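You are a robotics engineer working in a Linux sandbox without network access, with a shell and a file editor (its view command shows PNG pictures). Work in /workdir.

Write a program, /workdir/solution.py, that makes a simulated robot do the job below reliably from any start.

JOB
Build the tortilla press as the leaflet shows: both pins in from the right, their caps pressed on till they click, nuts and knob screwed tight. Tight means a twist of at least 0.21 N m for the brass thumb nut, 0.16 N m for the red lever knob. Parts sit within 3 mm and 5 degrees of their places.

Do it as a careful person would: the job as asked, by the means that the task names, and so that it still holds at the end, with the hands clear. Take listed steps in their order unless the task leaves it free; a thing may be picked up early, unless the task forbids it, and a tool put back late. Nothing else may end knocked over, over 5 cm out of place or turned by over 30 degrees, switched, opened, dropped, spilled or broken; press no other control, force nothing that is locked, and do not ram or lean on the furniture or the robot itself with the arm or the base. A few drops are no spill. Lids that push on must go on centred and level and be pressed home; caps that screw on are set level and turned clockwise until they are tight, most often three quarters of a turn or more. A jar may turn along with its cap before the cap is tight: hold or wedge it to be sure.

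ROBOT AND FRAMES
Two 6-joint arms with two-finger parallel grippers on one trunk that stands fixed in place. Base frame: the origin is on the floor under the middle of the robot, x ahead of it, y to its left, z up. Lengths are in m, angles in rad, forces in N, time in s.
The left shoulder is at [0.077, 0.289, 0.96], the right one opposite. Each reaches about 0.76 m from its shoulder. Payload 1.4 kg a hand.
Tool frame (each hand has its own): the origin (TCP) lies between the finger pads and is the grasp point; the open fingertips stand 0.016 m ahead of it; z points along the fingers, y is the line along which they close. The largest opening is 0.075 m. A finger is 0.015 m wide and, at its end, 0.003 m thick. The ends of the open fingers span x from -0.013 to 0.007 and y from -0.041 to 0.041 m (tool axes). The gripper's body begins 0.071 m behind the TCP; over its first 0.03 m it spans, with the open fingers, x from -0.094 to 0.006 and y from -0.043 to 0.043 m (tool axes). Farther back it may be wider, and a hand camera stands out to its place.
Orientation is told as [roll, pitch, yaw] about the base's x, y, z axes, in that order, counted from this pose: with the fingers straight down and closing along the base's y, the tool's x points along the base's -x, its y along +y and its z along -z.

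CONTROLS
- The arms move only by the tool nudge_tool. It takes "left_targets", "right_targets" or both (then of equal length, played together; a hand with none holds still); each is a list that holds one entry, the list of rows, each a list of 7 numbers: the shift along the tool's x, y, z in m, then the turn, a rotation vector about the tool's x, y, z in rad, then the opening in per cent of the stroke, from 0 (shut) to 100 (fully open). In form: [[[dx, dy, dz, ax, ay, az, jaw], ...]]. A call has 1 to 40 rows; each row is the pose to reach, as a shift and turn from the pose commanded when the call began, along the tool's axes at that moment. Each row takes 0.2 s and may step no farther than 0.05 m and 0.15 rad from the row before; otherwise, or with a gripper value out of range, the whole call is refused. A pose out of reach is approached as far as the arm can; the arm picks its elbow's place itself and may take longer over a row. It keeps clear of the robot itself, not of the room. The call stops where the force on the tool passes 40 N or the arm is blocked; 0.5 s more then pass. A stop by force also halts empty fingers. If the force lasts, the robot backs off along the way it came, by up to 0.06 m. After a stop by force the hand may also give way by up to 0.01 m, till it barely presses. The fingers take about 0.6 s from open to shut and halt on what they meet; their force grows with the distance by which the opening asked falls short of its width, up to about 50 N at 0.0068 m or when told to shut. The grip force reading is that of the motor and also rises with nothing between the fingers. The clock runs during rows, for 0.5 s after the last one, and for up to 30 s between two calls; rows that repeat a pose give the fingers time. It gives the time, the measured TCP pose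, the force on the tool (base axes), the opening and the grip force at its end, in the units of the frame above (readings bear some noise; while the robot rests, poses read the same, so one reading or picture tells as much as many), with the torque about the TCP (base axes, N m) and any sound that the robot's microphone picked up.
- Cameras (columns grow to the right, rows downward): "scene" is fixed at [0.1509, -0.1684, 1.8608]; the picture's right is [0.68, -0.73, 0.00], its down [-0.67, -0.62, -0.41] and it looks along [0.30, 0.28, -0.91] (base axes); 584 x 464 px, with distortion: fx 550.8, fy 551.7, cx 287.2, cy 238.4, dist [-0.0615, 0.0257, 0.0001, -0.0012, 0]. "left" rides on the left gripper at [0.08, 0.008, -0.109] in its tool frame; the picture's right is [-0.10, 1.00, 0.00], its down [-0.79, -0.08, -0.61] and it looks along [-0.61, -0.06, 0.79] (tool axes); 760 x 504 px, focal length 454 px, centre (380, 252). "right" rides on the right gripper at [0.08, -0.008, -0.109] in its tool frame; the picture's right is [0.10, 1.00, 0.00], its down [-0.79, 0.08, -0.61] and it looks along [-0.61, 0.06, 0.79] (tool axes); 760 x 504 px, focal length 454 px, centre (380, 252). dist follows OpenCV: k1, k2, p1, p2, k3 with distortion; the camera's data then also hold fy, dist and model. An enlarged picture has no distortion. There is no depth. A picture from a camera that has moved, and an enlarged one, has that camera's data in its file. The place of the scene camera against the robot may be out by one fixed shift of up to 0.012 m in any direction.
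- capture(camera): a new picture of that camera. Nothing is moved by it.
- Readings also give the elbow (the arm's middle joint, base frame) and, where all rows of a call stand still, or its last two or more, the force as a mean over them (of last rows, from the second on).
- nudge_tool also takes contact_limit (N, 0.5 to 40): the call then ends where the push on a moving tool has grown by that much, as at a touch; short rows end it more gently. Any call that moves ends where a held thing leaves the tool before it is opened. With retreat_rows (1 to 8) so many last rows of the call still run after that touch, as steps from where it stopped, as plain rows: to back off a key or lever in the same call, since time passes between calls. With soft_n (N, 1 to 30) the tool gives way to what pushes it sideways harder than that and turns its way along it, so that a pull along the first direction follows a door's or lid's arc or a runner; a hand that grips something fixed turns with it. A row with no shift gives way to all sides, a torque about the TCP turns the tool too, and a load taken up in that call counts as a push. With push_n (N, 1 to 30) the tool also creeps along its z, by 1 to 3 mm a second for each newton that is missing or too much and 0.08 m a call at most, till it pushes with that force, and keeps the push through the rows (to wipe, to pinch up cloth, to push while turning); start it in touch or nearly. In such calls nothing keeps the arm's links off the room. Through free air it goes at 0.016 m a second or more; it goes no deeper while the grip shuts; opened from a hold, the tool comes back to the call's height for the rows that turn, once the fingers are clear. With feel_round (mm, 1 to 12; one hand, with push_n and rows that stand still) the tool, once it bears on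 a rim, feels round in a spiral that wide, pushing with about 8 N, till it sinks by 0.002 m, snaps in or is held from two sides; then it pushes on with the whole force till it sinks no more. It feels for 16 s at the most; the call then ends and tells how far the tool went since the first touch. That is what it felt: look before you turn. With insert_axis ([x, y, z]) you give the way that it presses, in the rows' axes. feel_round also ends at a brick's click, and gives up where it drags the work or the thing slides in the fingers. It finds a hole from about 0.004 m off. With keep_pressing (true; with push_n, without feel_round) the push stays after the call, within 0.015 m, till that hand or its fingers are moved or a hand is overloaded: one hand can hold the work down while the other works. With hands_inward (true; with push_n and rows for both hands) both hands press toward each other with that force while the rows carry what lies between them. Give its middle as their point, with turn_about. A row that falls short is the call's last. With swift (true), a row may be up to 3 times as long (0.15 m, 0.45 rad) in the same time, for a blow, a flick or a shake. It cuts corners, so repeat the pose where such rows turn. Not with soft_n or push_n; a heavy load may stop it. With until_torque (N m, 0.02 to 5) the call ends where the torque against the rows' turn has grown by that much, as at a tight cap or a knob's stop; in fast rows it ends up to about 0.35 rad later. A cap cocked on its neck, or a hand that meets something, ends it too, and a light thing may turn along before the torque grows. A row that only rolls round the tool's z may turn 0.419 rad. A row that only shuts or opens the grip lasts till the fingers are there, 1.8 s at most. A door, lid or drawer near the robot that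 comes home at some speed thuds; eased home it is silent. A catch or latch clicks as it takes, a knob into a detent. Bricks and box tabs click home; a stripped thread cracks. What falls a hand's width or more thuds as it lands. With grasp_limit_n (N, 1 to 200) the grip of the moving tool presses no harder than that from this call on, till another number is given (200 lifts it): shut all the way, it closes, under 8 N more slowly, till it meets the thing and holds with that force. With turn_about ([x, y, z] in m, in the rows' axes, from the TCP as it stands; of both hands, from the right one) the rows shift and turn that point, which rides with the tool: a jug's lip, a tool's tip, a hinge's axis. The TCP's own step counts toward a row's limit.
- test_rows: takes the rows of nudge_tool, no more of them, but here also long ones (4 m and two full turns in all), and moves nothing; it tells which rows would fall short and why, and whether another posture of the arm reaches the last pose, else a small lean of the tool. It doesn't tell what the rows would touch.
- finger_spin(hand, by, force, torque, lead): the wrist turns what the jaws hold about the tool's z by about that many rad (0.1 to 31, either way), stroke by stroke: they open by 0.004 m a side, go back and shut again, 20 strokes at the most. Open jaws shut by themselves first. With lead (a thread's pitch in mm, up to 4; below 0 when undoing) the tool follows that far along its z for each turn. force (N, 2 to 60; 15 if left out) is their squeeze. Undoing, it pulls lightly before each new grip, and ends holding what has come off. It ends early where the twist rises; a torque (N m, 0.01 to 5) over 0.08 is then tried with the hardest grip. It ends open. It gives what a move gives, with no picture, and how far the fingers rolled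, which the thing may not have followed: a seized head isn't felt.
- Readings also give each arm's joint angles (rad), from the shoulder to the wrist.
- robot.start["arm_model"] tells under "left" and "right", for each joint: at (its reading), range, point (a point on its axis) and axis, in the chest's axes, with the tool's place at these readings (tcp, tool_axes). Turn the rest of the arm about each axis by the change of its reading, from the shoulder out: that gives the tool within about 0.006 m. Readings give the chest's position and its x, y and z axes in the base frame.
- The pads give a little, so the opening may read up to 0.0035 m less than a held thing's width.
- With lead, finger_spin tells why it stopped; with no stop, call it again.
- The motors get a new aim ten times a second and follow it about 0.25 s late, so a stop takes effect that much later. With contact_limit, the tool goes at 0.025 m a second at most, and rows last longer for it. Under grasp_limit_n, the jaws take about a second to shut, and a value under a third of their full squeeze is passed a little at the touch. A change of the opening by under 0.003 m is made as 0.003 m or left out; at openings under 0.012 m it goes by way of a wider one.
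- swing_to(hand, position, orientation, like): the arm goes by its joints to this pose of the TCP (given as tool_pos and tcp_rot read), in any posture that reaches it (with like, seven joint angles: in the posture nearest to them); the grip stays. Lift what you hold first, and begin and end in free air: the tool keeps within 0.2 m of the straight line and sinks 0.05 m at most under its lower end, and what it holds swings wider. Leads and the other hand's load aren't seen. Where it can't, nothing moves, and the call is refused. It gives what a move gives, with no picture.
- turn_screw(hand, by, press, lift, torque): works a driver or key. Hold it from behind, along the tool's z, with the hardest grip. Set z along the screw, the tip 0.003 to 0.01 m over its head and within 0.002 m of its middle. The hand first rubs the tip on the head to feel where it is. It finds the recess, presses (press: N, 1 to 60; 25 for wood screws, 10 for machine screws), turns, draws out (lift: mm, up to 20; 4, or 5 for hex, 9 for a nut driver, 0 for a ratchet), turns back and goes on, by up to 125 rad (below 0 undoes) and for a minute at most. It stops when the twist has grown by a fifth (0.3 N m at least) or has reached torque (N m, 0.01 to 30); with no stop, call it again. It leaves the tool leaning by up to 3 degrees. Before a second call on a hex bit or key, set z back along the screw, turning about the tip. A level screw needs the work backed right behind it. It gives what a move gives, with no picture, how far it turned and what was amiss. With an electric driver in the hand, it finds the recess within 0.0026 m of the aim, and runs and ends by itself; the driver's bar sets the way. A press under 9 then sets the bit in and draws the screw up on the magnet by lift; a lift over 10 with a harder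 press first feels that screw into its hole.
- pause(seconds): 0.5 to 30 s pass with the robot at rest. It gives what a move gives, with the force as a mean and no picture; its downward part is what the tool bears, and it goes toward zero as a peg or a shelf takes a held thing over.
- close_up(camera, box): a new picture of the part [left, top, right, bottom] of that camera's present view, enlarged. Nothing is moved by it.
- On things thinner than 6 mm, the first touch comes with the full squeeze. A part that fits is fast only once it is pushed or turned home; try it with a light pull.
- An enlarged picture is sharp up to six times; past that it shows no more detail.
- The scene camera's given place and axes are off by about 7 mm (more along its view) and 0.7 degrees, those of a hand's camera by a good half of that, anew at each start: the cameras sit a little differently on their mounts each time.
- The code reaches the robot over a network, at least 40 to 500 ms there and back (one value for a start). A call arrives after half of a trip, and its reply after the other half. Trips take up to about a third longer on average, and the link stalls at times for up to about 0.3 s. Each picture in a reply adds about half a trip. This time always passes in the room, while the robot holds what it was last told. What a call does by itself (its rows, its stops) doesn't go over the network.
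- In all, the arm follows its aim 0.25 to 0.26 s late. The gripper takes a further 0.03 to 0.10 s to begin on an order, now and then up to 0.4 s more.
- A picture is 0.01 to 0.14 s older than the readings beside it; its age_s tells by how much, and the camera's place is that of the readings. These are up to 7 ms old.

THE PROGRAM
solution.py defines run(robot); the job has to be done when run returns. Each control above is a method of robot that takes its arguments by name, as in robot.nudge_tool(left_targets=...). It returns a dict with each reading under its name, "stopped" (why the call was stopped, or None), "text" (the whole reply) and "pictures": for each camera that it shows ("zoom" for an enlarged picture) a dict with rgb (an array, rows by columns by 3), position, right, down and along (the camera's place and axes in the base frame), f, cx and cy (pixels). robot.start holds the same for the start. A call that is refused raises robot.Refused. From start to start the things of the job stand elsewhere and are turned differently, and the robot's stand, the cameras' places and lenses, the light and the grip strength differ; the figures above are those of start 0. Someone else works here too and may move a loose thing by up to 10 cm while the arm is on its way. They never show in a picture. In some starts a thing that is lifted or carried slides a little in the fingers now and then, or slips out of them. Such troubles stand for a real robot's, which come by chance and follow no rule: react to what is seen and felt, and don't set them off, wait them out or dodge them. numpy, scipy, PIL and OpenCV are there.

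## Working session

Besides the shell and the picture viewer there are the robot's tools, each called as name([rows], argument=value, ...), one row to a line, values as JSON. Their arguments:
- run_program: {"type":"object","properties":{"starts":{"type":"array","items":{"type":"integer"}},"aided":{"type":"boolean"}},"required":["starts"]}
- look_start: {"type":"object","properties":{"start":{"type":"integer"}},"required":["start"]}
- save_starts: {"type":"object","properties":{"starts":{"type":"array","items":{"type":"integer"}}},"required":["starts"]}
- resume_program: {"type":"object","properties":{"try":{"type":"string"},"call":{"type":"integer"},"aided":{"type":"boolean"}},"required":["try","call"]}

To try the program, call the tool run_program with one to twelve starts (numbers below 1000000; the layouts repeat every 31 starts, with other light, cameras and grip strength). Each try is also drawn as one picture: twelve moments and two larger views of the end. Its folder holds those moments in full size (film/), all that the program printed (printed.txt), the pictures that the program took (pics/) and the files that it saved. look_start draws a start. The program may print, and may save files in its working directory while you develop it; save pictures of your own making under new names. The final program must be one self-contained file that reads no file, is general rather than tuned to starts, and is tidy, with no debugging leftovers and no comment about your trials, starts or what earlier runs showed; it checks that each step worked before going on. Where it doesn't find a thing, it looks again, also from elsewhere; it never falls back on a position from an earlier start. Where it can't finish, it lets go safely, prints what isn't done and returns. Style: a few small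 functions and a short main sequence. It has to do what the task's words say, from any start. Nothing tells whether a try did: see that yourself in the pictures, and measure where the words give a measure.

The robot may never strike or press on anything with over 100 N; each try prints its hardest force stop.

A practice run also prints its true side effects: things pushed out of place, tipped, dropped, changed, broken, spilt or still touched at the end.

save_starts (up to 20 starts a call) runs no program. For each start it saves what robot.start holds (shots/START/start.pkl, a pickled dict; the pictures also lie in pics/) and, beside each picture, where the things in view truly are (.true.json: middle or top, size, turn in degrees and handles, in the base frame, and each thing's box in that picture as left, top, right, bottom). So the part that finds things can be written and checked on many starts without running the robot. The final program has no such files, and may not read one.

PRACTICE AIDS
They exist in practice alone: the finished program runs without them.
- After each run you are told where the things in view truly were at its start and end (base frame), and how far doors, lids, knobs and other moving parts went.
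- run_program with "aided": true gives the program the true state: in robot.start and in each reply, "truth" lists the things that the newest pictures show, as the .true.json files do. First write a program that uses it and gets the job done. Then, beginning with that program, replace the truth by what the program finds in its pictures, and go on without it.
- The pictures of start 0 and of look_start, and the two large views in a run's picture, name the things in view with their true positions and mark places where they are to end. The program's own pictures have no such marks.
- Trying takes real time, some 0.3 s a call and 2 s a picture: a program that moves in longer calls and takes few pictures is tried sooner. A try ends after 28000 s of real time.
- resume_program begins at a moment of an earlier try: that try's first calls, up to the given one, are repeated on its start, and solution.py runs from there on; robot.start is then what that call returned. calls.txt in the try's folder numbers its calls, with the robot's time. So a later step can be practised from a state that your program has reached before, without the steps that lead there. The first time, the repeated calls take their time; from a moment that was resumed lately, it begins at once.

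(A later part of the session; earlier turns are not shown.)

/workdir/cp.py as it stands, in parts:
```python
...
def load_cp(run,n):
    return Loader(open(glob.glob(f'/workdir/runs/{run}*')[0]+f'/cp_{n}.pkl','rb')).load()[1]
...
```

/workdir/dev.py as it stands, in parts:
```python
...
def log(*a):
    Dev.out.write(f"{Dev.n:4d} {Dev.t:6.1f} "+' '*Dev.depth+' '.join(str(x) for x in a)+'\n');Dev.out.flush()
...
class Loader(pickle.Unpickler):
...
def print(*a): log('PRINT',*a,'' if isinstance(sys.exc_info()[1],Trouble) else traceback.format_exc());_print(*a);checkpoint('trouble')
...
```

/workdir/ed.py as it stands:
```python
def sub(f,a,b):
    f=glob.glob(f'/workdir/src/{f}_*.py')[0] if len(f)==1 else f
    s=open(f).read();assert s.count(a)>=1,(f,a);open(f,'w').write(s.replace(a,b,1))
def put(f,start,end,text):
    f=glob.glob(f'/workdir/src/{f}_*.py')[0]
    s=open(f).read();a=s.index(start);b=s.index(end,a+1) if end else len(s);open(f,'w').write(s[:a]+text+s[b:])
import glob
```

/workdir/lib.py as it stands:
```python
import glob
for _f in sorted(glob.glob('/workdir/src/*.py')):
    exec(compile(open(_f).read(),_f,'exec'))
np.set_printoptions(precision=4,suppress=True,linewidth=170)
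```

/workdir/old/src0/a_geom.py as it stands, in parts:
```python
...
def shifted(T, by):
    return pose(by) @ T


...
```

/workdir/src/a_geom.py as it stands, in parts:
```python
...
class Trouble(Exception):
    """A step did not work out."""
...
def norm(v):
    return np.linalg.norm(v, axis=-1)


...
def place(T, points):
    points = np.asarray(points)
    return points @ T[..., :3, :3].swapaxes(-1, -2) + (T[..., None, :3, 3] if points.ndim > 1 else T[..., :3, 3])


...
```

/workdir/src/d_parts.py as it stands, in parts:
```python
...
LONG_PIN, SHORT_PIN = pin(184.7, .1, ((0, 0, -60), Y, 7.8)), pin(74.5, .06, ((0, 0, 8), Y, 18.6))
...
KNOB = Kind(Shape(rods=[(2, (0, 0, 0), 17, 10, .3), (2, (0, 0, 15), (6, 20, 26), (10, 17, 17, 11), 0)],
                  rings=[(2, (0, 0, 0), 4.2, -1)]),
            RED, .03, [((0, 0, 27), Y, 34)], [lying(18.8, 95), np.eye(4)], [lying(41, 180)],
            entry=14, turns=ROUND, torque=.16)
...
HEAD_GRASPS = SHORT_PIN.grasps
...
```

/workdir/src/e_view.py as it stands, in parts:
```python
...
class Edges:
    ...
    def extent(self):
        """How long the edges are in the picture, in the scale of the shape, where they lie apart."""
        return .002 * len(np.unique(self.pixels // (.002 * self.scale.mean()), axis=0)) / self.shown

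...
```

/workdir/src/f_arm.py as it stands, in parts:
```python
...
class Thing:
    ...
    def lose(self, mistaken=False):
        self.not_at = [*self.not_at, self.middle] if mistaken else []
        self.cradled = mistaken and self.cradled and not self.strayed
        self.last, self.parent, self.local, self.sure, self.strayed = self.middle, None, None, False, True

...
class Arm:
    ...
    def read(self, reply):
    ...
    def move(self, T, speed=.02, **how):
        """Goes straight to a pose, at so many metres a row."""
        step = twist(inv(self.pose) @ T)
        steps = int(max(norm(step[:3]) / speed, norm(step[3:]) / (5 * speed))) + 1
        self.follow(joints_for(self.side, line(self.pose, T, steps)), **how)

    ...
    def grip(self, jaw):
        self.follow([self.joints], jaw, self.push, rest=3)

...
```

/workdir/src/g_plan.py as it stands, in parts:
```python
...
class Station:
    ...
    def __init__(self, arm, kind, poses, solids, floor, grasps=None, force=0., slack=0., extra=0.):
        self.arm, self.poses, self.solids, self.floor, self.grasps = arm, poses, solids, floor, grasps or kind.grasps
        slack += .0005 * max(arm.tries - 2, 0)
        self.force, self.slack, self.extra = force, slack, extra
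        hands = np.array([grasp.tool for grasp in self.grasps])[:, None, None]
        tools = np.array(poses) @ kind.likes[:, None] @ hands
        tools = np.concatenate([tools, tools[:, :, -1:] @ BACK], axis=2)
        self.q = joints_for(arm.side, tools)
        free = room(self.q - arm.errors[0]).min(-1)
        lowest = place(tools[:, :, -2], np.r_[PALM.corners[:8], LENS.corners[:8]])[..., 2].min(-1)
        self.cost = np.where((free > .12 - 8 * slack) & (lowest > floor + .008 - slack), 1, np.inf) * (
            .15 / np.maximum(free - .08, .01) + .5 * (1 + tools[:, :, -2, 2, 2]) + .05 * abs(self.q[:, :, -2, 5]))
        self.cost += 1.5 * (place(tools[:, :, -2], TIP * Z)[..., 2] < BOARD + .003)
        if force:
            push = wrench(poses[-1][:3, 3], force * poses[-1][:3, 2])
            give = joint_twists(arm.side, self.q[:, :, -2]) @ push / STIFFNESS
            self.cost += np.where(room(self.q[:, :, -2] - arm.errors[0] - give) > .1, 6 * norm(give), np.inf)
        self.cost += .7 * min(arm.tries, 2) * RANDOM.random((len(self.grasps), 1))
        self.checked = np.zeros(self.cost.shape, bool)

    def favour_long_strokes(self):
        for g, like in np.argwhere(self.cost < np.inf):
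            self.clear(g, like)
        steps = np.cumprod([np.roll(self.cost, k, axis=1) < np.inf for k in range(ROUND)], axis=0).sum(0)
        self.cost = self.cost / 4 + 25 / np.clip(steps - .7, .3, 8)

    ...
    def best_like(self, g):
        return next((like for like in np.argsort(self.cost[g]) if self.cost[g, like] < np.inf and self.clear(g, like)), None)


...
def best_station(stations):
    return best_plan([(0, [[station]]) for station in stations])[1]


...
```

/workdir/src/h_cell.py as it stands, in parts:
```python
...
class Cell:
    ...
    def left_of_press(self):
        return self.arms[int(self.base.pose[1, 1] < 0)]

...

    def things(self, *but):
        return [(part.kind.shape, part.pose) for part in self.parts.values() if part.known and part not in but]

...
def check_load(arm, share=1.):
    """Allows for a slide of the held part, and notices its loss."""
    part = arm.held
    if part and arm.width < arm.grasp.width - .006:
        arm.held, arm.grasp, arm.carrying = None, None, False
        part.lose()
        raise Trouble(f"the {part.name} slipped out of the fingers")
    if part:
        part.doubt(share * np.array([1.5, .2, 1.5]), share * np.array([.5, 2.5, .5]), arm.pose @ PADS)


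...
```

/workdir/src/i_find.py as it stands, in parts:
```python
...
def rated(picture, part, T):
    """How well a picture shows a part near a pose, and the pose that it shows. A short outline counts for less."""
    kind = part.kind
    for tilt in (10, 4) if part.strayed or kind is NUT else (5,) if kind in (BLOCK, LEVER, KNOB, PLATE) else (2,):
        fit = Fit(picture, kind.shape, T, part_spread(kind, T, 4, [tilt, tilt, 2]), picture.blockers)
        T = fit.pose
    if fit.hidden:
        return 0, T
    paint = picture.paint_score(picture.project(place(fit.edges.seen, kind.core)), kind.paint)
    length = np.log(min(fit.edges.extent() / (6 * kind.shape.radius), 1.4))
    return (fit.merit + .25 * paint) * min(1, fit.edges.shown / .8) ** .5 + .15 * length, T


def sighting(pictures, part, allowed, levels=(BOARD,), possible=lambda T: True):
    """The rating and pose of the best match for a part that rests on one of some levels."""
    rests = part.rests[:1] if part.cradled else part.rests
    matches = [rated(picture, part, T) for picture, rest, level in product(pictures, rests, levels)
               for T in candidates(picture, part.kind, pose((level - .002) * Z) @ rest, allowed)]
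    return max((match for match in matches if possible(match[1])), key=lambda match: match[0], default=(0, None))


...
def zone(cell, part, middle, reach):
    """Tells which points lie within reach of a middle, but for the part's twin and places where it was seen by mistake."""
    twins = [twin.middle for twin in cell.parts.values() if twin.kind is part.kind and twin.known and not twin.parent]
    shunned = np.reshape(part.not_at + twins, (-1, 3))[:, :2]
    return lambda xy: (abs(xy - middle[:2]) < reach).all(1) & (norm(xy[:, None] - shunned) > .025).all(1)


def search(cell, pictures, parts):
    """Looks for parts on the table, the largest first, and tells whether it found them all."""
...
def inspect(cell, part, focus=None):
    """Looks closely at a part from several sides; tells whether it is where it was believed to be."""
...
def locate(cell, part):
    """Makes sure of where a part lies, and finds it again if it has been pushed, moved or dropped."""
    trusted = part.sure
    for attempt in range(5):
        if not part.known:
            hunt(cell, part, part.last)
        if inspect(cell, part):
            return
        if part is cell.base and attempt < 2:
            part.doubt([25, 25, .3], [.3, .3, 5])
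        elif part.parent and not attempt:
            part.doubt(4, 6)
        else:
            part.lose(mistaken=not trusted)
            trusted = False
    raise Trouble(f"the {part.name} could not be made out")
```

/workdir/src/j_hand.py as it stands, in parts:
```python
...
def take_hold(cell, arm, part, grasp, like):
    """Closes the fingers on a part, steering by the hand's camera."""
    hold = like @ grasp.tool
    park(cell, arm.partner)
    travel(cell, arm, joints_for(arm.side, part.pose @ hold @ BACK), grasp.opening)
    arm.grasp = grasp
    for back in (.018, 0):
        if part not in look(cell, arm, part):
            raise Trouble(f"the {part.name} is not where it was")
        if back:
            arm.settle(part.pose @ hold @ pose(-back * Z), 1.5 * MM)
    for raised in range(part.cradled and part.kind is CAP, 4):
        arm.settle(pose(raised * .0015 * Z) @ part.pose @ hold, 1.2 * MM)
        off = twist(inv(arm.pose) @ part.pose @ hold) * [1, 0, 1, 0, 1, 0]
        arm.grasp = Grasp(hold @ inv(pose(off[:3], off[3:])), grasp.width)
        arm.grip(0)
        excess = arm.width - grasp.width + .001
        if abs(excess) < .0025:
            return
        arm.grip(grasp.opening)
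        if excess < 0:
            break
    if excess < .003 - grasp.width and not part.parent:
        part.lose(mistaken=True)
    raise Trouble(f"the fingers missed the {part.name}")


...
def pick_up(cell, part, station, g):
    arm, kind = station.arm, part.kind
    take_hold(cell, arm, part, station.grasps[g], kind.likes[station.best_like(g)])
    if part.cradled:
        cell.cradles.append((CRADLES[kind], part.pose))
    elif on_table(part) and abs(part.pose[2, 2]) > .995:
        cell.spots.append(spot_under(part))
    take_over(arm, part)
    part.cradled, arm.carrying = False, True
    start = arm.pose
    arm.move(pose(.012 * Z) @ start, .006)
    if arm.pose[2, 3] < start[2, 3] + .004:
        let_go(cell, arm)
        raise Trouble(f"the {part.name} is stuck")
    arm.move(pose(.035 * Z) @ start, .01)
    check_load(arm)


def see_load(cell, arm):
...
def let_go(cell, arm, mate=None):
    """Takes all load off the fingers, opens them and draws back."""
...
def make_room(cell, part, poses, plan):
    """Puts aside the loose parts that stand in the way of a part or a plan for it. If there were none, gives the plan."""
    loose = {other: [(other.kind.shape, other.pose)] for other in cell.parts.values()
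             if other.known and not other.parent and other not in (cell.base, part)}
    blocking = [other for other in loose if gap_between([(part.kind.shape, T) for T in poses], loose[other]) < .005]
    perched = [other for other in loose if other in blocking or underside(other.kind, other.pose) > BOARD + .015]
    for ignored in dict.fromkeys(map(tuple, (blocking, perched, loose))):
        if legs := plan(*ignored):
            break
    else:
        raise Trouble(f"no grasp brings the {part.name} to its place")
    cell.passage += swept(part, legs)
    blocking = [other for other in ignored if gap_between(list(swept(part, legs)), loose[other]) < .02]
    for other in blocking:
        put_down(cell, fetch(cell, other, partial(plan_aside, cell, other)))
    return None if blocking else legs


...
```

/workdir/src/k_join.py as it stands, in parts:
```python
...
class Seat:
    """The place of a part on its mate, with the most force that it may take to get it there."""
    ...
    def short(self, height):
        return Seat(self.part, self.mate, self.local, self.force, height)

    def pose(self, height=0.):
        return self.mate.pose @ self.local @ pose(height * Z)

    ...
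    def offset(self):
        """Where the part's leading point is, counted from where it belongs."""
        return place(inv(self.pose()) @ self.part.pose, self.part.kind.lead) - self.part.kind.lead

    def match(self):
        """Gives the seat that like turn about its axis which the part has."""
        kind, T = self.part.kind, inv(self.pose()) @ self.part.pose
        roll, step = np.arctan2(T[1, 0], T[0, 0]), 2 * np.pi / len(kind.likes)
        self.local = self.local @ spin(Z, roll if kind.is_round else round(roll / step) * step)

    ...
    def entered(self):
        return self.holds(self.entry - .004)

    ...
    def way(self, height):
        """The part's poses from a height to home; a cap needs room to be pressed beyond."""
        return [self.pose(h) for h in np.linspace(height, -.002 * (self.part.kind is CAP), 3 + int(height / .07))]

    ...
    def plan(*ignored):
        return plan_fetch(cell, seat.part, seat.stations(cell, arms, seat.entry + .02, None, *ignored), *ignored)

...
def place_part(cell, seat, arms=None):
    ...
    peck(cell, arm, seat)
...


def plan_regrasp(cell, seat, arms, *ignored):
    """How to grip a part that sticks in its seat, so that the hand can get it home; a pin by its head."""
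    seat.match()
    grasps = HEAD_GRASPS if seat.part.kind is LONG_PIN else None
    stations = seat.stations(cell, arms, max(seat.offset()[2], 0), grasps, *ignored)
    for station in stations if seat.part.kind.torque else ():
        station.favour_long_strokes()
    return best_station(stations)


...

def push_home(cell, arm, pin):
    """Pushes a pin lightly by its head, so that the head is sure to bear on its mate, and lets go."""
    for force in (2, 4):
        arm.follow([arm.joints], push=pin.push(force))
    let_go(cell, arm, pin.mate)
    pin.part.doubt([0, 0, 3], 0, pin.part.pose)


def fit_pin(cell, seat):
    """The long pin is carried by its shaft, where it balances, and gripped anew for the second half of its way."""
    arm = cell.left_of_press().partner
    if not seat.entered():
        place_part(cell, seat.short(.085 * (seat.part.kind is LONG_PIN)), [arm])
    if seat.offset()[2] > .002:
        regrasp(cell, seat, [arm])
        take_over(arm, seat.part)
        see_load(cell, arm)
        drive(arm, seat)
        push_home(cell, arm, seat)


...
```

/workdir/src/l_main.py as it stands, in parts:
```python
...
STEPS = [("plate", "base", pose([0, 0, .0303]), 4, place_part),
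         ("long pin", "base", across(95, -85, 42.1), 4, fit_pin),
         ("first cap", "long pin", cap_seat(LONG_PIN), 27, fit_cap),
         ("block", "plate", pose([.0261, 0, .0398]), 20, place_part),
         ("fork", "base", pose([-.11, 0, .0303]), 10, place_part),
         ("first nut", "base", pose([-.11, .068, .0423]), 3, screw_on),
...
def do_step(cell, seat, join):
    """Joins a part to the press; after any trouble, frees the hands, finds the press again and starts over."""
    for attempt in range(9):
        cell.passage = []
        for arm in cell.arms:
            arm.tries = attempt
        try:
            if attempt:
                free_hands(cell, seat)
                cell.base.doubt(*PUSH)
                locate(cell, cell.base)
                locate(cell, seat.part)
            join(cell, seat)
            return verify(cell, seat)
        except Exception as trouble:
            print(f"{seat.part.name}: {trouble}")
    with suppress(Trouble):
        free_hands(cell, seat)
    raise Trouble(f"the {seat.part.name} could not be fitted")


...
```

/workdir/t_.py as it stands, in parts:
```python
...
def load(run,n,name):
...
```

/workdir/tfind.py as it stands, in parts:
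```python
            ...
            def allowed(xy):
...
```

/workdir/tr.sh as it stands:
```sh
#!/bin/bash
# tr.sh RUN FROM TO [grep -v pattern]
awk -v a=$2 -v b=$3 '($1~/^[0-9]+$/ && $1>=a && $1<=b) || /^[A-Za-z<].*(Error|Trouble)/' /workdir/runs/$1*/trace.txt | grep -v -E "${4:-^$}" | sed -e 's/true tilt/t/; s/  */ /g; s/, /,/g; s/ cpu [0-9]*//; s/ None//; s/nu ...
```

```bash
cd /workdir && cat > e14.py <<'EOF'
from ed import *
sub('i', '''the pose that it shows. A short outline counts for less."""''',
 '''the pose that it shows. A round part seen end-on counts for less."""''')
sub('i', '''    length = np.log(min(fit.edges.extent() / (6 * kind.shape.radius), 1.4))
''', '''    length = np.log(min(fit.edges.extent() / min(6 * kind.shape.radius, .35), 1.4)) * kind.is_round
''')
# twins
sub('i', '''    return max((match for match in matches if possible(match[1])), key=lambda match: match[0], default=(0, None))''',
'''    matches = [(rating, T) for rating, T in matches if allowed(place(T, part.kind.shape.middle)[None, :2])[0] and possible(T)]
    return max(matches, key=lambda match: match[0], default=(0, None))''')
sub('i', '''        if inspect(cell, part):
            return
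''', '''        if inspect(cell, part):
            for other in cell.loose(part):
                if norm(other.middle - part.middle) < .012:
                    other.lose(mistaken=True)
            return
''')
sub('i', '''    twins = [twin.middle for twin in cell.parts.values() if twin.kind is part.kind and twin.known and not twin.parent]
''', '''    twins = [twin.middle for twin in cell.loose() if twin.kind is part.kind]
''')
sub('h', '''    def things(self, *but):''', '''    def loose(self, *but):
        return [part for part in self.parts.values() if part.known and not part.parent and part not in (self.base, *but)]

    def things(self, *but):''')
sub('j', '''    loose = {other: [(other.kind.shape, other.pose)] for other in cell.parts.values()
             if other.known and not other.parent and other not in (cell.base, part)}
''', '''    loose = {other: [(other.kind.shape, other.pose)] for other in cell.loose(part)}
''')
# slip: open the jaws
sub('h', '''        arm.held, arm.grasp, arm.carrying = None, None, False
        part.lose()
''', '''        opening, arm.held, arm.grasp, arm.carrying = arm.grasp.opening, None, None, False
        part.lose()
        arm.grip(opening)
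''')
# a miss
sub('j', '''    if excess < .003 - grasp.width and not part.parent:''', '''    if excess < .003 - grasp.width and not part.parent and arm.tries:''')
# hooked part
sub('j', '''    start = arm.pose
    arm.move(pose(.012 * Z) @ start, .006)
    if arm.pose[2, 3] < start[2, 3] + .004:
        let_go(cell, arm)
        raise Trouble(f"the {part.name} is stuck")
    arm.move(pose(.035 * Z) @ start, .01)
    check_load(arm)
''', '''    start = arm.pose
    for height, speed in ((.012, .006), (.035, .01)):
        arm.move(pose(height * Z) @ start, speed)
        if arm.pose[2, 3] < start[2, 3] + height / 3 or arm.force[2] < -5:
            arm.move(start, .006)
            let_go(cell, arm)
            raise Trouble(f"the {part.name} is caught on something")
    check_load(arm)
''')
# room for the second grip of the long pin
put('k', 'def plan_regrasp', 'def push_home', '''def plan_regrasp(cell, seat, arms, height, *ignored):
    """How to grip a part that sticks at some height in its seat, so that the hand can get it home; a pin by its head."""
    stations = seat.stations(cell, arms, height, HEAD_GRASPS if seat.part.kind is LONG_PIN else None, *ignored)
    for station in stations if seat.part.kind.torque else ():
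        station.favour_long_strokes()
    return best_station(stations)


def room_to_regrasp(cell, seat, arms, height=0.):
    return make_room(cell, seat.part, [seat.pose(height)], partial(plan_regrasp, cell, seat, arms, height))


def regrasp(cell, seat, arms):
    """Grips a part in its seat, after making room if both hands are free; gives the arm that does."""
    seat.match()
    height, free = max(seat.offset()[2], 0), not any(arm.grasp for arm in cell.arms)
    legs = free and room_to_regrasp(cell, seat, arms, height) or plan_regrasp(cell, seat, arms, height)
    if not legs:
        raise Trouble(f"the {seat.part.name} is out of reach")
    ((station,), g), = legs
    take_hold(cell, station.arm, seat.part, station.grasps[g], seat.part.kind.likes[station.best_like(g)])
    return station.arm


''')
sub('k', '''    """The long pin is carried by its shaft, where it balances, and gripped anew for the second half of its way."""
    arm = cell.left_of_press().partner
    if not seat.entered():
        place_part(cell, seat.short(.085 * (seat.part.kind is LONG_PIN)), [arm])
''', '''    """The long pin is carried by its shaft, where it balances, and gripped anew for the second half of its way.
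    Room for that is made first, as it then reaches out over the loose parts."""
    arm, halfway = cell.left_of_press().partner, .085 * (seat.part.kind is LONG_PIN)
    if not seat.entered():
        if halfway:
            room_to_regrasp(cell, seat, [arm], halfway)
        place_part(cell, seat.short(halfway), [arm])
''')
sub('g', '''.0005 * max(arm.tries - 2, 0)''', '''.0005 * np.clip(arm.tries - 2, 0, 6)''')
sub('l', '''for attempt in range(9):''', '''for attempt in range(12):''')
EOF
python e14.py; grep -n "room_to_regrasp\|plan_regrasp" src/*.py; cat cp.py; cat sims.sh; ls runs/034_start56/*.pkl; grep -n "do_step\|make_room\|PRINT" runs/034_start56/trace.txt | head -30
```

```text
src/k_join.py:172:def plan_regrasp(cell, seat, arms, height, *ignored):
src/k_join.py:180:def room_to_regrasp(cell, seat, arms, height=0.):
src/k_join.py:181:    return make_room(cell, seat.part, [seat.pose(height)], partial(plan_regrasp, cell, seat, arms, height))
src/k_join.py:188:    legs = free and room_to_regrasp(cell, seat, arms, height) or plan_regrasp(cell, seat, arms, height)
src/k_join.py:210:            room_to_regrasp(cell, seat, [arm], halfway)
src/k_join.py:248:        room_to_regrasp(cell, pin, [arm.partner])
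from lib import *
import pickle,sys
CONFIG={}
_src=open('/workdir/dev.py').read()
exec(_src[:_src.index('def short')])
def load_cp(run,n):
    return Loader(open(glob.glob(f'/workdir/runs/{run}*')[0]+f'/cp_{n}.pkl','rb')).load()[1]
np.set_printoptions(precision=3,suppress=True,linewidth=170,floatmode='maxprec')
#!/bin/bash
# sims.sh OUT layouts... : dry runs on two cores
cd /workdir; export OMP_NUM_THREADS=1; out=$1; shift; rm -f $out
printf '%s\n' "$@" | xargs -P ${P:-2} -n 1 nice python sim.py >> $out 2>&1
runs/034_start56/calls.pkl
runs/034_start56/cp_146.pkl
runs/034_start56/cp_161.pkl
runs/034_start56/cp_176.pkl
runs/034_start56/cp_192.pkl
runs/034_start56/cp_20.pkl
runs/034_start56/cp_207.pkl
runs/034_start56/cp_222.pkl
runs/034_start56/cp_236.pkl
runs/034_start56/cp_313.pkl
runs/034_start56/cp_314.pkl
runs/034_start56/cp_69.pkl
runs/034_start56/looks.pkl
36:  20   56.1 == checkpoint do_step
37:  20   56.1 > do_step seat of plate
55:  25   86.6    > make_room plate [,,]
58:  25   86.6    < make_room [[[station(left),station(left)],]]  cpu 0
144:  69  163.3 < do_step None offset [-0.0  0.5 -0.5] turn [-0.1  0.2  0.2] cpu 13
145:  69  163.3 == checkpoint do_step
146:  69  163.3 > do_step seat of long pin
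169:  74  184.2     > make_room long pin [,,,]
172:  74  184.2     < make_room [[[station(right),station(right)],]]  cpu 1
255: 118  254.4    > make_room long pin []
316: 146  309.3    < make_room TROUBLE the fork finds nothing to rest on
319: 146  309.3  PRINT long pin: the fork finds nothing to rest on 
349: 161  327.7  PRINT long pin: the fork finds nothing to rest on 
379: 176  344.5  PRINT long pin: the fork finds nothing to rest on 
411: 192  362.1  PRINT long pin: the fork finds nothing to rest on 
441: 207  377.5  PRINT long pin: the fork finds nothing to rest on 
470: 222  394.0  PRINT long pin: the fork finds nothing to rest on 
499: 236  411.8  PRINT long pin: the fork finds nothing to rest on 
647: 313  661.0  PRINT long pin: the base was not found 
650: 313  661.0  PRINT long pin: 0-dimensional array given. Array must be at least two-dimensional Traceback (most recent call last):
659:  File "solution.py", line 2118, in do_step
681: 313  661.0 < do_step TROUBLE the long pin could not be fitted
682: 313  661.0 PRINT Stopped: the long pin could not be fitted. Not done: long pin, first cap, block, fork, first nut, second nut, lever, short pin, second cap, knob 
688: 314  666.7 PRINT calls 314 time 666.7 cpu 96 NoneType: None
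```

```bash
cd /workdir && W=130 ./tr.sh 034_start56 118 140 'see|NOT' | head -50; cat > t_i.py <<'EOF'
import re,glob,numpy as np
M={'plate':.45,'block':.03,'fork':.12,'lever':.12,'long pin':.1,'short pin':.06,'cap':.005,'nut':.05,'knob':.03}
R={}
for run in sorted(glob.glob('runs/03[0-4]_*')):
    L=open(run+'/trace.txt').read().splitlines()
    for i,l in enumerate(L):
        m=re.match(r' *(\d+) .*> pick_up (.*) station',l)
        if not m: continue
        seg=[]
        for x in L[i+1:i+80]:
            if 'TROUBLE' in x: seg=None;break
            if '< fetch' in x or '> put_down' in x: break
            if ' . nudge' in x: seg.append(x)
        if not seg: continue
        name=m[2].replace('first ','').replace('second ','')
        for x in seg[-2:]:
            F=np.array(eval(re.search(r'F(\[.*?\])',x)[1]))+[0,0,9.81*M[name]]
            R.setdefault(name,[]).append((F[2],np.linalg.norm(F),run[5:],x.split()[0]))
for k,v in R.items(): print(k,len(v),[ (round(a,1),r,n) for a,b,r,n in sorted(v)[:3]],[(round(b,1),r,n) for a,b,r,n in sorted(v,key=lambda x:-x[1])[:3]])
EOF
python t_i.py
```

```text
 118 254.4 . r 5 w23.8 g0.0 F[0.7,0.0,-0.6] T[-0.03,0.04,-0.04] 
 118 254.4 < place_part offset [ 1.1 0.6 -1.5] turn [ 0.0 -0.3 0.3]
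 118 254.4 > regrasp seat of long pin [right]
 118 254.4 > make_room long pin []
 118 254.4 > fetch fork
 118 254.4 > locate fork
 118 254.4 > inspect fork
 118 254.4 > park left
 119 263.1 . l 34 w55.8 g0.2 F[-0.1,-0.19,-0.52] T[0.0,-0.01,-0.02] 
 120 268.0 . r 18 w23.8 g0.0 F[-0.32,-0.44,-0.71] T[0.02,-0.05,0.01] 
 121 268.0 > recheck right fork
 121 268.0 < recheck False
 121 268.0 > way_round right fork
 121 268.0 < way_round 1.555
 121 268.0 > park left
 122 277.1 . r 35 w23.8 g0.0 F[-0.01,0.43,-0.13] T[0.02,0.0,0.04] 
 123 277.1 > recheck right fork
 123 277.1 < recheck False
 123 277.1 > way_round right fork
 123 277.1 < way_round 0.7559
 123 277.1 < inspect True
 123 277.1 > plan_fetch fork
 123 277.1 < plan_fetch [[[station(right),station(right)],]]
 123 277.1 > pick_up fork station(right)
 123 277.1 > take_hold right fork
 123 277.1 > park left
 124 282.8 . r 20 w74.8 g0.1 F[1.43,0.61,0.0] T[-0.01,0.01,0.0] 
 126 284.3 . r 3 w74.8 g0.1 F[-1.7,-0.3,0.2] T[0.0,0.02,-0.04] 
 127 285.3 . r 2 w74.8 g0.1 F[-2.1,-0.9,1.0] T[-0.01,0.01,-0.05] 
 127 285.3 settled 1.3
 129 286.5 . r 2 w74.8 g0.0 F[-1.0,0.1,-0.4] T[0.04,0.02,-0.02] 
 129 286.5 settled 1.2
 130 287.9 . r 4 w59.7 g57.5 F[-1.98,-0.46,-0.01] T[0.03,-0.02,-0.02] 
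 131 289.1 . r 3 w59.7 g58.5 F[0.2,-0.8,-2.4] T[-0.03,-0.05,0.02] 
 132 290.5 . r 4 w59.7 g57.9 F[2.4,1.5,-7.1] T[-0.37,-0.28,-0.15] 
 132 290.5 < fetch station(right)
 132 290.5 > put_down station(right)
 132 290.5 > carry station(right)
 134 296.9 . r 23 w59.7 g58.2 F[-1.56,-1.47,-1.2] T[0.0,-0.02,0.05] heard: thud,thud
 134 296.9 < carry
 136 298.5 . r 3 w59.7 g57.8 F[-1.1,-1.8,-1.2] T[0.01,-0.03,-0.01] 
 136 298.5 settled 1.4
 137 299.9 . r 4 w59.7 g58.1 F[0.3,-0.7,0.0] T[-0.03,0.02,-0.03] 
 138 300.8 . r 2 w59.7 g58.0 F[1.1,1.0,-1.2] T[-0.02,0.04,0.0] 
 139 301.8 . r 2 w59.7 g58.1 F[-0.6,-0.4,-0.4] T[0.0,-0.01,-0.01] 
 140 302.8 . r 2 w59.7 g57.8 F[0.0,-0.1,-0.1] T[-0.02,0.03,0.01] 
ValueError: not enough values to unpack (expected 2,got 0)
numpy.linalg.LinAlgError: 0-dimensional array given. Array must be at least two-dimensional
plate 90 [(np.float64(-1.9), '034_start47', '120'), (np.float64(-1.8), '034_start28', '33'), (np.float64(-1.7), '033_start16', '36')] [(np.float64(2.6), '034_start47', '120'), (np.float64(2.4), '034_start57', '34'), (np.float64(2.2), '033_start24', '33')]
fork 178 [(np.float64(-5.9), '034_start56', '132'), (np.float64(-2.2), '033_start20', '380'), (np.float64(-1.8), '030_start72', '371')] [(np.float64(6.6), '034_start56', '132'), (np.float64(3.1), '034_start97', '359'), (np.float64(2.9), '030_start70', '372')]
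long pin 78 [(np.float64(-2.0), '030_start75', '112'), (np.float64(-1.8), '030_start63', '110'), (np.float64(-1.6), '034_start30', '166')] [(np.float64(2.9), '030_start63', '110'), (np.float64(2.7), '030_start64', '116'), (np.float64(2.2), '033_start20', '121')]
cap 264 [(np.float64(-2.3), '033_start18', '1169'), (np.float64(-1.9), '034_start57', '1110'), (np.float64(-1.8), '030_start64', '296')] [(np.float64(3.7), '033_start17', '1013'), (np.float64(3.7), '033_start18', '236'), (np.float64(3.6), '030_start75', '1256')]
block 70 [(np.float64(-2.1), '030_start62', '393'), (np.float64(-2.0), '033_start22', '375'), (np.float64(-1.8), '030_start65', '391')] [(np.float64(2.2), '030_start62', '393'), (np.float64(2.0), '033_start22', '375'), (np.float64(2.0), '034_start30', '410')]
nut 158 [(np.float64(-2.4), '033_start23', '501'), (np.float64(-2.2), '033_start24', '685'), (np.float64(-2.0), '030_start72', '621')] [(np.float64(2.4), '033_start23', '501'), (np.float64(2.4), '033_start17', '469'), (np.float64(2.2), '034_start102', '491')]
lever 88 [(np.float64(-1.9), '033_start21', '856'), (np.float64(-1.9), '034_start97', '811'), (np.float64(-1.9), '030_start68', '895')] [(np.float64(2.4), '030_start72', '820'), (np.float64(2.1), '030_start68', '895'), (np.float64(2.1), '033_start27', '919')]
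short pin 78 [(np.float64(-1.8), '030_start76', '853'), (np.float64(-1.6), '034_start104', '1087'), (np.float64(-1.5), '034_start47', '1054')] [(np.float64(3.8), '034_start94', '1205'), (np.float64(2.0), '030_start69', '1049'), (np.float64(1.8), '030_start76', '853')]
knob 110 [(np.float64(-1.6), '033_start20', '1104'), (np.float64(-1.5), '033_start26', '2583'), (np.float64(-1.4), '034_start28', '508')] [(np.float64(2.5), '034_start28', '1516'), (np.float64(2.3), '034_start28', '1485'), (np.float64(2.1), '034_start29', '1357')]
```

```bash
cd /workdir && sed -i 's/arm.force\[2\] < -5:/arm.force[2] < -4:/' src/j_hand.py && cat > t_j.py <<'EOF'
from cp import *
import lib,time
for run in sorted(glob.glob('runs/03[34]_*')):
    L=open(run+'/trace.txt').read().splitlines()
    n=int(next(l for l in L if '> do_step seat of long pin' in l).split()[0])
    cell=load_cp(run[5:]+'/',n) if 0 else Loader(open(f'{run}/cp_{n}.pkl','rb')).load()[1]
    name,mate,local,force,_=STEPS[1]
    seat=Seat(cell.parts[name],cell.parts[mate],local,force);moved=[]
    g=make_room.__globals__
    g['fetch']=lambda cell,other,plan:(moved.append((other.name,len(plan()))))
    g['put_down']=lambda *a:None
    t=time.time();cell.passage=[]
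    try: r=room_to_regrasp(cell,seat,[cell.left_of_press().partner],.085)
    except Trouble as e: r=e
    was=[]
    inside=False
    for l in L:
        if '> do_step seat of long pin' in l: inside=True
        if '> do_step seat of first cap' in l: break
        if inside and '> fetch' in l: was.append(l.split('fetch')[1].strip())
    print(run[5:],'plan' if isinstance(r,list) else r,moved,'| was',was,round(time.time()-t),flush=True)
EOF
OMP_NUM_THREADS=1 python t_j.py
```

```text
033_start16 None [('fork', 1)] | was ['long pin', 'fork'] 1
033_start17 plan [] | was ['long pin'] 1
033_start18 None [('fork', 1)] | was ['long pin', 'fork'] 2
033_start19 None [('fork', 1)] | was ['long pin', 'fork'] 1
033_start20 None [('fork', 1)] | was ['long pin', 'fork'] 1
033_start21 None [('fork', 1)] | was ['long pin', 'fork'] 1
033_start22 None [('fork', 1)] | was ['long pin', 'fork', 'long pin'] 1
033_start23 plan [] | was ['long pin'] 1
033_start24 None [('fork', 1)] | was ['long pin', 'fork'] 1
033_start25 None [('fork', 1)] | was ['long pin', 'fork'] 1
033_start26 None [('fork', 1)] | was ['long pin', 'fork'] 1
033_start27 plan [] | was ['long pin'] 0
034_start102 None [('fork', 1)] | was ['long pin', 'fork'] 1
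034_start104 None [('fork', 1)] | was ['long pin', 'fork'] 1
034_start105 None [('fork', 1)] | was ['long pin', 'fork'] 2
034_start28 None [('fork', 1)] | was ['long pin', 'fork'] 1
034_start29 None [('fork', 1)] | was ['long pin', 'fork'] 1
034_start30 None [('fork', 1)] | was ['long pin', 'fork'] 1
034_start47 None [('fork', 1)] | was ['long pin', 'fork'] 1
034_start49 None [('fork', 1)] | was ['long pin', 'fork'] 1
034_start56 plan [] | was ['long pin', 'fork'] 1
034_start57 None [('fork', 1)] | was ['long pin', 'fork', 'long pin'] 1
034_start94 plan [] | was ['long pin', 'long pin'] 1
034_start97 plan [] | was ['long pin'] 1
```

```bash
cd /workdir && cat > e15.py <<'EOF'
from ed import *
sub('k', '''def room_to_regrasp(cell, seat, arms, height=0.):
    return make_room(cell, seat.part, [seat.pose(height)], partial(plan_regrasp, cell, seat, arms, height))
''', '''def room_to_regrasp(cell, seat, arms, height=0., shifts=()):
    """Clears the way for a grip on a part at a height in its seat, and the room that it takes if shifted."""
    poses = [pose(shift) @ seat.pose(height) for shift in (0 * Z, *shifts)]
    return make_room(cell, seat.part, poses, partial(plan_regrasp, cell, seat, arms, height))
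''')
sub('k', '''    Room for that is made first, as it then reaches out over the loose parts."""''',
'''    Tall parts are first moved from round it, as they cannot be lifted once it reaches out over them."""''')
sub('k', '''            room_to_regrasp(cell, seat, [arm], halfway)
''', '''            room_to_regrasp(cell, seat, [arm], halfway, product(*[np.linspace(-.075, .075, 7)] * 2, [.04]))
''')
EOF
python e15.py; sed -i 's/\[cell.left_of_press().partner\],.085)/[cell.left_of_press().partner],.085,product(*[np.linspace(-.075, .075, 7)] * 2, [.04]))/' t_j.py; OMP_NUM_THREADS=1 python t_j.py
```

```text
033_start16 None [('fork', 1)] | was ['long pin', 'fork'] 1
033_start17 plan [] | was ['long pin'] 1
033_start18 None [('fork', 1)] | was ['long pin', 'fork'] 1
033_start19 None [('fork', 1)] | was ['long pin', 'fork'] 1
033_start20 None [('fork', 1)] | was ['long pin', 'fork'] 0
033_start21 None [('fork', 1)] | was ['long pin', 'fork'] 0
033_start22 None [('fork', 1)] | was ['long pin', 'fork', 'long pin'] 1
033_start23 None [('fork', 1)] | was ['long pin'] 1
033_start24 None [('fork', 1)] | was ['long pin', 'fork'] 1
033_start25 None [('fork', 1)] | was ['long pin', 'fork'] 1
033_start26 None [('fork', 1)] | was ['long pin', 'fork'] 1
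033_start27 None [('fork', 1)] | was ['long pin'] 1
034_start102 None [('fork', 1)] | was ['long pin', 'fork'] 1
034_start104 None [('fork', 1)] | was ['long pin', 'fork'] 1
034_start105 None [('fork', 1)] | was ['long pin', 'fork'] 1
034_start28 None [('fork', 1)] | was ['long pin', 'fork'] 1
034_start29 None [('fork', 1)] | was ['long pin', 'fork'] 1
034_start30 None [('fork', 1)] | was ['long pin', 'fork'] 1
034_start47 None [('fork', 1)] | was ['long pin', 'fork'] 1
034_start49 None [('fork', 1)] | was ['long pin', 'fork'] 1
034_start56 None [('fork', 1)] | was ['long pin', 'fork'] 1
034_start57 None [('fork', 1)] | was ['long pin', 'fork', 'long pin'] 1
034_start94 plan [] | was ['long pin', 'long pin'] 1
034_start97 None [('fork', 1)] | was ['long pin'] 1
```

```bash
cd /workdir && cat > e16.py <<'EOF'
from ed import *
sub('k', '''    let_go(cell, arm)
    if seat.part.kind is KNOB:''', '''    let_go(cell, arm)
    print(f"{seat.part.name}: tightened with {twists[-1]:.2f} N m")
    if seat.part.kind is KNOB:''')
EOF
python e16.py; (./sims.sh /tmp/s1 1 3 5 8 10 12 &) ; for r in runs/03[034]_*; do echo -n "${r#runs/}: "; grep -E "> pick_up|> put_down|> do_step" $r/trace.txt | awk '/pick_up/{p=$5; if($6!~/station/) p=p"_"$6} /put_down/{printf "%s ",p}'; echo; done
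```

```text
030_start62: plate fork fork first_cap second_cap 
030_start63: plate long_pin first_cap first_cap first_cap first_cap 
030_start64: fork fork first_cap second_cap 
030_start65: fork first_cap second_cap knob 
030_start67: fork fork short_pin knob 
030_start68: fork fork first_cap fork second_cap 
030_start69: fork fork first_cap second_cap knob 
030_start70: plate first_cap first_cap fork fork lever short_pin 
030_start72: fork lever 
030_start75: fork first_cap first_cap second_cap 
030_start76: fork short_pin knob 
030_start77: fork first_cap fork lever second_cap knob 
033_start16: fork first_cap first_cap short_pin second_cap 
033_start17: first_cap second_cap knob 
033_start18: fork first_cap first_cap first_cap fork second_nut second_cap second_cap 
033_start19: fork first_cap first_cap fork second_nut second_cap 
033_start20: fork fork 
033_start21: fork fork 
033_start22: fork first_cap fork second_cap knob 
033_start23: plate first_cap second_nut second_cap 
033_start24: fork fork knob 
033_start25: fork first_cap second_cap 
033_start26: fork fork first_cap second_cap knob 
033_start27: fork second_cap 
034_start102: fork fork first_cap second_cap 
034_start104: fork first_cap first_cap fork second_nut second_nut second_nut knob 
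034_start105: fork first_cap fork second_cap 
034_start28: fork first_cap first_cap fork knob second_nut knob knob knob 
034_start29: fork knob knob 
034_start30: fork first_cap first_cap fork knob second_cap second_cap knob 
034_start47: fork first_cap first_cap fork second_cap 
034_start49: fork first_cap first_cap fork first_nut first_nut second_cap 
034_start56: fork fork fork fork fork fork fork fork 
034_start57: fork first_cap fork second_cap knob 
034_start94: plate long_pin long_pin first_nut first_cap fork lever short_pin 
034_start97: first_cap 
```

```bash
cd /workdir && F='see . (base|plate|block|fork|long pin|first cap|first nut|short pin) |NOT . (base|plate|block|fork|long pin|first cap|first nut|short pin) |park|recheck False|> recheck|> way_round|> inspect|> locate|plan_fetch'; W=130 ./tr.sh 034_start104 722 760 "$F" | head -70; echo; W=130 ./tr.sh 034_start104 990 1022 "$F|second nut" | head -70
```

```text
 722 1637.5 see l second nut n73 sh0.77 m0.75 [ 0.4 -0.1 -0.4] [-0.2 -0.1 -0.0] 
 723 1639.0 . l 3 w26.5 g58.4 F[-0.8,-0.4,-0.2] T[-0.02,-0.06,0.03] 
 723 1639.0 settled 0.5
 724 1640.3 . l 4 w26.5 g57.7 F[-0.4,0.4,-0.5] T[-0.01,-0.02,0.0] 
 725 1641.5 . l 3 w26.5 g58.2 F[-0.6,-0.2,3.0] T[-0.05,0.03,0.0] 
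 726 1642.7 . l 3 w26.5 g58.1 F[-1.4,-1.6,4.3] T[-0.03,0.02,0.0] 
 726 1642.7 > let_go left
 727 1643.7 . l 2 w26.5 g58.1 F[-0.4,0.8,0.5] T[0.0,-0.03,0.0] 
 728 1645.1 . l 4 w43.7 g0.0 F[0.57,0.14,-0.36] T[0.01,-0.01,0.03] 
 729 1646.7 . l 5 w43.7 g0.2 F[1.1,0.9,-0.8] T[-0.02,-0.01,0.01] 
 730 1651.8 . l 19 w43.7 g0.1 F[-1.7,0.25,0.21] T[-0.01,-0.03,-0.02] 
 731 1651.8 see l second nut n111 sh0.56 m0.37 [5.6 0.2 4.4] [ 9.4 -0.0 -0.0] 
 732 1660.4 . l 26 w43.7 g0.1 F[0.15,0.07,0.46] T[0.0,0.02,0.01] 
 733 1660.4 NOT l second nut n109 sh0.43 m0.20 [3.3 2.6 1.8] [-0.1 0.7 0.0] 
 734 1669.1 . l 29 w43.7 g0.1 F[-0.59,-0.19,0.23] T[0.02,-0.02,-0.01] 
 735 1669.1 see l second nut n106 sh0.48 m0.38 [ 1.5 -0.5 1.8] [ 0.7 -0.9 0.0] 
 735 1669.1 < inspect True
 735 1669.1 < locate
 735 1669.1 > make_room second nut [,,]
 735 1669.1 < make_room [[[station(left),station(left)],]]
 735 1669.1 > pick_up second nut station(left)
 735 1669.1 > take_hold left second nut
 736 1675.9 . l 19 w43.7 g0.0 F[-0.11,0.04,0.69] T[0.03,0.01,-0.01] 
 737 1675.9 see l second nut n90 sh0.51 m0.50 [-0.0 0.0 0.1] [ 0.4 -1.0 -0.0] 
 738 1677.5 . l 3 w43.7 g0.0 F[-1.5,-0.7,-0.1] T[-0.01,0.03,0.0] 
 738 1677.5 settled 1.0
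 739 1677.5 see l second nut n85 sh0.48 m0.52 [ 0.5 0.4 -0.3] [ 0.3 -0.8 0.0] 
 740 1679.0 . l 2 w43.7 g0.1 F[-0.9,-0.4,0.9] T[0.02,0.01,0.01] 
 741 1679.9 . l 2 w43.7 g0.1 F[-0.6,-0.8,0.7] T[-0.01,-0.03,0.01] 
 741 1679.9 settled 0.7
 742 1681.3 . l 4 w25.0 g58.2 F[0.87,0.28,2.49] T[0.0,0.0,-0.01] 
 743 1682.7 . l 4 w25.0 g57.8 F[-0.4,-0.2,-1.7] T[-0.01,-0.01,-0.01] 
 744 1684.0 . l 4 w25.0 g58.1 F[-0.4,-0.4,-0.5] T[0.01,0.0,0.0] 
 744 1684.0 < fetch station(left)
 744 1684.0 > carry station(left)
 745 1684.0 see l second nut n84 sh0.75 m0.70 [-0.1 0.0 3.1] [ 1.1 -3.5 0.0] 
 745 1684.0 < carry TROUBLE the second nut sits badly in the fingers
 745 1684.0 < place_part TROUBLE the second nut sits badly in the fingers
 745 1684.0 < screw_on TROUBLE the second nut sits badly in the fingers
 745 1684.0 PRINT second nut: the second nut sits badly in the fingers 
 745 1684.0 == checkpoint trouble
 745 1684.0 > free_hands seat of second nut
 745 1684.0 > set_aside left
 745 1684.0 > put_down station(left)
 745 1684.0 > carry station(left)
 746 1684.0 see l second nut n84 sh0.76 m0.70 [-0.2 -0.1 0.3] [ 0.1 -0.3 0.0] 
 747 1694.8 . l 33 w25.0 g57.8 F[0.32,-0.05,0.14] T[-0.03,0.02,-0.01] 
 747 1694.8 < carry
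 748 1694.8 see l second nut n84 sh0.76 m0.75 [ 0.0 -0.0 0.1] [ 0.1 -0.4 0.0] 
 749 1696.3 . l 3 w25.0 g57.6 F[-0.3,-0.1,1.3] T[-0.01,0.02,-0.05] 
 750 1697.3 . l 2 w25.0 g58.3 F[-0.4,0.3,-0.2] T[0.02,0.01,0.0] 
 750 1697.3 settled 0.6
 751 1698.7 . l 4 w25.0 g58.0 F[-2.6,0.9,4.9] T[0.0,0.03,0.0] 
 752 1699.6 . l 2 w25.0 g58.0 F[-2.2,-1.2,8.8] T[-0.06,0.11,0.01] 
 752 1699.6 > let_go left
 753 1700.6 . l 2 w25.0 g58.1 F[-0.5,-0.3,5.9] T[-0.05,0.02,-0.02] 
 754 1702.0 . l 4 w42.9 g0.0 F[-0.02,-0.23,5.6] T[-0.04,0.14,-0.04] 
 755 1703.5 . l 5 w42.9 g0.1 F[1.2,0.4,0.0] T[0.01,0.01,-0.01] 
 755 1703.5 < set_aside
 755 1703.5 < free_hands offset [ 71.8 -74.0 24.0] turn [-71.0 58.1 30.7]
 756 1707.2 . l 12 w42.9 g0.1 F[-0.12,0.09,-0.86] T[-0.04,-0.02,0.04] 
 758 1714.5 . l 28 w42.9 g0.2 F[0.51,-0.65,-0.07] T[0.0,0.04,-0.04] 
 759 1714.5 < inspect True
 760 1719.8 . l 19 w42.9 g0.1 F[-2.23,0.65,-0.54] T[0.04,0.0,-0.01] 

 990 2317.2 . r 6 w34.8 g0.1 F[-0.25,-0.48,0.61] T[-0.01,0.02,0.01] 
 991 2317.2 see r lever n153 sh0.74 m0.72 [ 0.1 -0.3 -0.4] [ 0.6 -0.1 0.1] 
 991 2317.2 < watch offset [ 0.1 -1.7 49.3] turn [ 0.4 -0.3 0.1]
 992 2318.6 . l 2 w29.4 g58.1 F[-0.5,-0.4,-0.2] T[0.0,0.11,0.03] 
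 993 2319.5 . l 2 w29.4 g58.0 F[-0.1,0.2,-1.2] T[0.0,0.06,0.01] 
 994 2320.5 . l 2 w29.4 g57.9 F[1.5,-0.3,-1.8] T[0.01,0.08,0.02] 
 995 2321.4 . l 2 w29.4 g58.3 F[0.1,0.0,-2.4] T[0.02,0.06,-0.01] 
 995 2321.4 settled 1.5
 995 2321.4 > watch left seat of lever
 996 2330.4 . r 36 w34.8 g0.0 F[-0.17,-0.26,-0.04] T[0.01,0.01,0.04] 
 997 2330.4 see r lever n135 sh0.76 m0.63 [ 0.3 -0.5 -0.1] [-0.0 -0.1 0.3] 
 997 2330.4 < watch offset [ 0.3 -0.6 37.7] turn [0.0 0.1 0.5]
 998 2331.7 . l 2 w29.4 g57.8 F[0.2,-0.3,-2.2] T[0.02,0.05,0.01] 
 999 2332.8 . l 2 w29.4 g57.9 F[1.1,-0.8,-1.0] T[0.01,0.06,0.0] 
 999 2332.8 settled 0.3
 999 2332.8 < align offset [-0.0 0.1 37.9] turn [-0.2 0.1 0.3]
1000 2333.7 . l 2 w29.4 g57.9 F[1.5,-1.1,-1.6] T[0.05,0.07,0.01] 
1001 2334.7 . l 2 w29.4 g58.2 F[-0.9,-0.1,-0.4] T[-0.01,0.09,0.0] 
1002 2335.7 . l 2 w29.4 g58.1 F[-1.0,0.4,-1.4] T[0.02,0.07,-0.01] 
1002 2335.7 settled 0.9
1002 2335.7 > drive left seat of lever
1003 2336.6 . l 2 w29.4 g57.1 F[-0.5,-0.2,-0.6] T[0.01,0.07,0.03] 
1004 2337.6 . l 2 w29.4 g57.6 F[0.2,-0.3,-1.4] T[0.02,0.09,-0.01] 
1005 2338.6 . l 2 w29.4 g57.4 F[-0.2,0.0,-1.1] T[-0.01,0.1,0.04] 
1006 2339.5 . l 2 w29.4 g57.8 F[0.2,0.0,-0.1] T[0.03,0.02,0.03] 
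1007 2340.5 . l 2 w29.4 g57.9 F[-0.6,-0.1,-0.7] T[0.01,0.06,-0.01] 
1008 2341.5 . l 2 w29.4 g57.6 F[0.3,-0.1,-2.0] T[-0.02,0.08,0.01] 
1009 2342.4 . l 2 w29.4 g57.7 F[-1.6,-1.0,-1.1] T[0.03,0.06,0.03] 
1010 2343.4 . l 2 w29.4 g57.9 F[-0.2,0.1,1.3] T[0.04,0.05,0.04] 
1010 2343.4 < drive True offset [ 2.1 0.2 -0.4] turn [-0.1 -0.1 0.4]
1011 2343.4 see l lever n178 sh0.75 m0.55 [0.8 0.1 1.0] [-0.0 0.4 -0.0] 
1011 2343.4 < peck offset [ 2.5 -0.3 0.7] turn [-0.2 0.1 0.3]
1011 2343.4 > let_go left fork
1012 2344.7 . l 2 w29.4 g57.7 F[-1.7,-0.6,0.2] T[0.07,-0.08,0.01] 
1013 2346.1 . l 4 w45.5 g0.1 F[-1.15,0.36,0.14] T[0.0,-0.02,-0.01] 
1014 2347.7 . l 5 w45.5 g0.0 F[1.9,0.0,0.4] T[-0.01,0.01,-0.02] 
1014 2347.7 < place_part offset [ 3.7 -0.1 1.7] turn [-0.2 0.3 0.3]
1014 2347.7 > verify seat of lever
1015 2354.7 . r 32 w34.8 g0.1 F[0.8,-0.13,0.34] T[0.01,0.0,0.0] 
1016 2360.6 . l 24 w45.5 g0.1 F[1.5,0.44,0.27] T[-0.01,-0.03,0.02] 
1017 2360.6 see l lever n423 sh0.71 m0.64 [-0.7 -0.2 0.0] [0.9 0.0 0.0] 
1018 2368.7 . l 34 w45.5 g0.0 F[-0.36,-0.96,-0.24] T[-0.01,0.0,0.01] 
1019 2368.7 see l lever n329 sh0.76 m0.56 [-0.2 -0.0 -1.1] [-0.7 -0.6 0.0] 
1019 2368.7 < inspect True
1019 2368.7 < verify TROUBLE the lever is not home
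1019 2368.7 PRINT lever: the lever is not home 
1019 2368.7 == checkpoint trouble
1019 2368.7 > free_hands seat of lever
1019 2368.7 < free_hands offset [ 2.9 -0.3 0.8] turn [ 0.2 -0.0 0.4]
1020 2374.5 . l 22 w45.5 g0.1 F[-1.31,0.58,-0.73] T[0.0,0.0,-0.02] 
1022 2380.6 . l 23 w45.5 g0.0 F[0.38,0.1,0.13] T[-0.02,0.01,0.03] 
```

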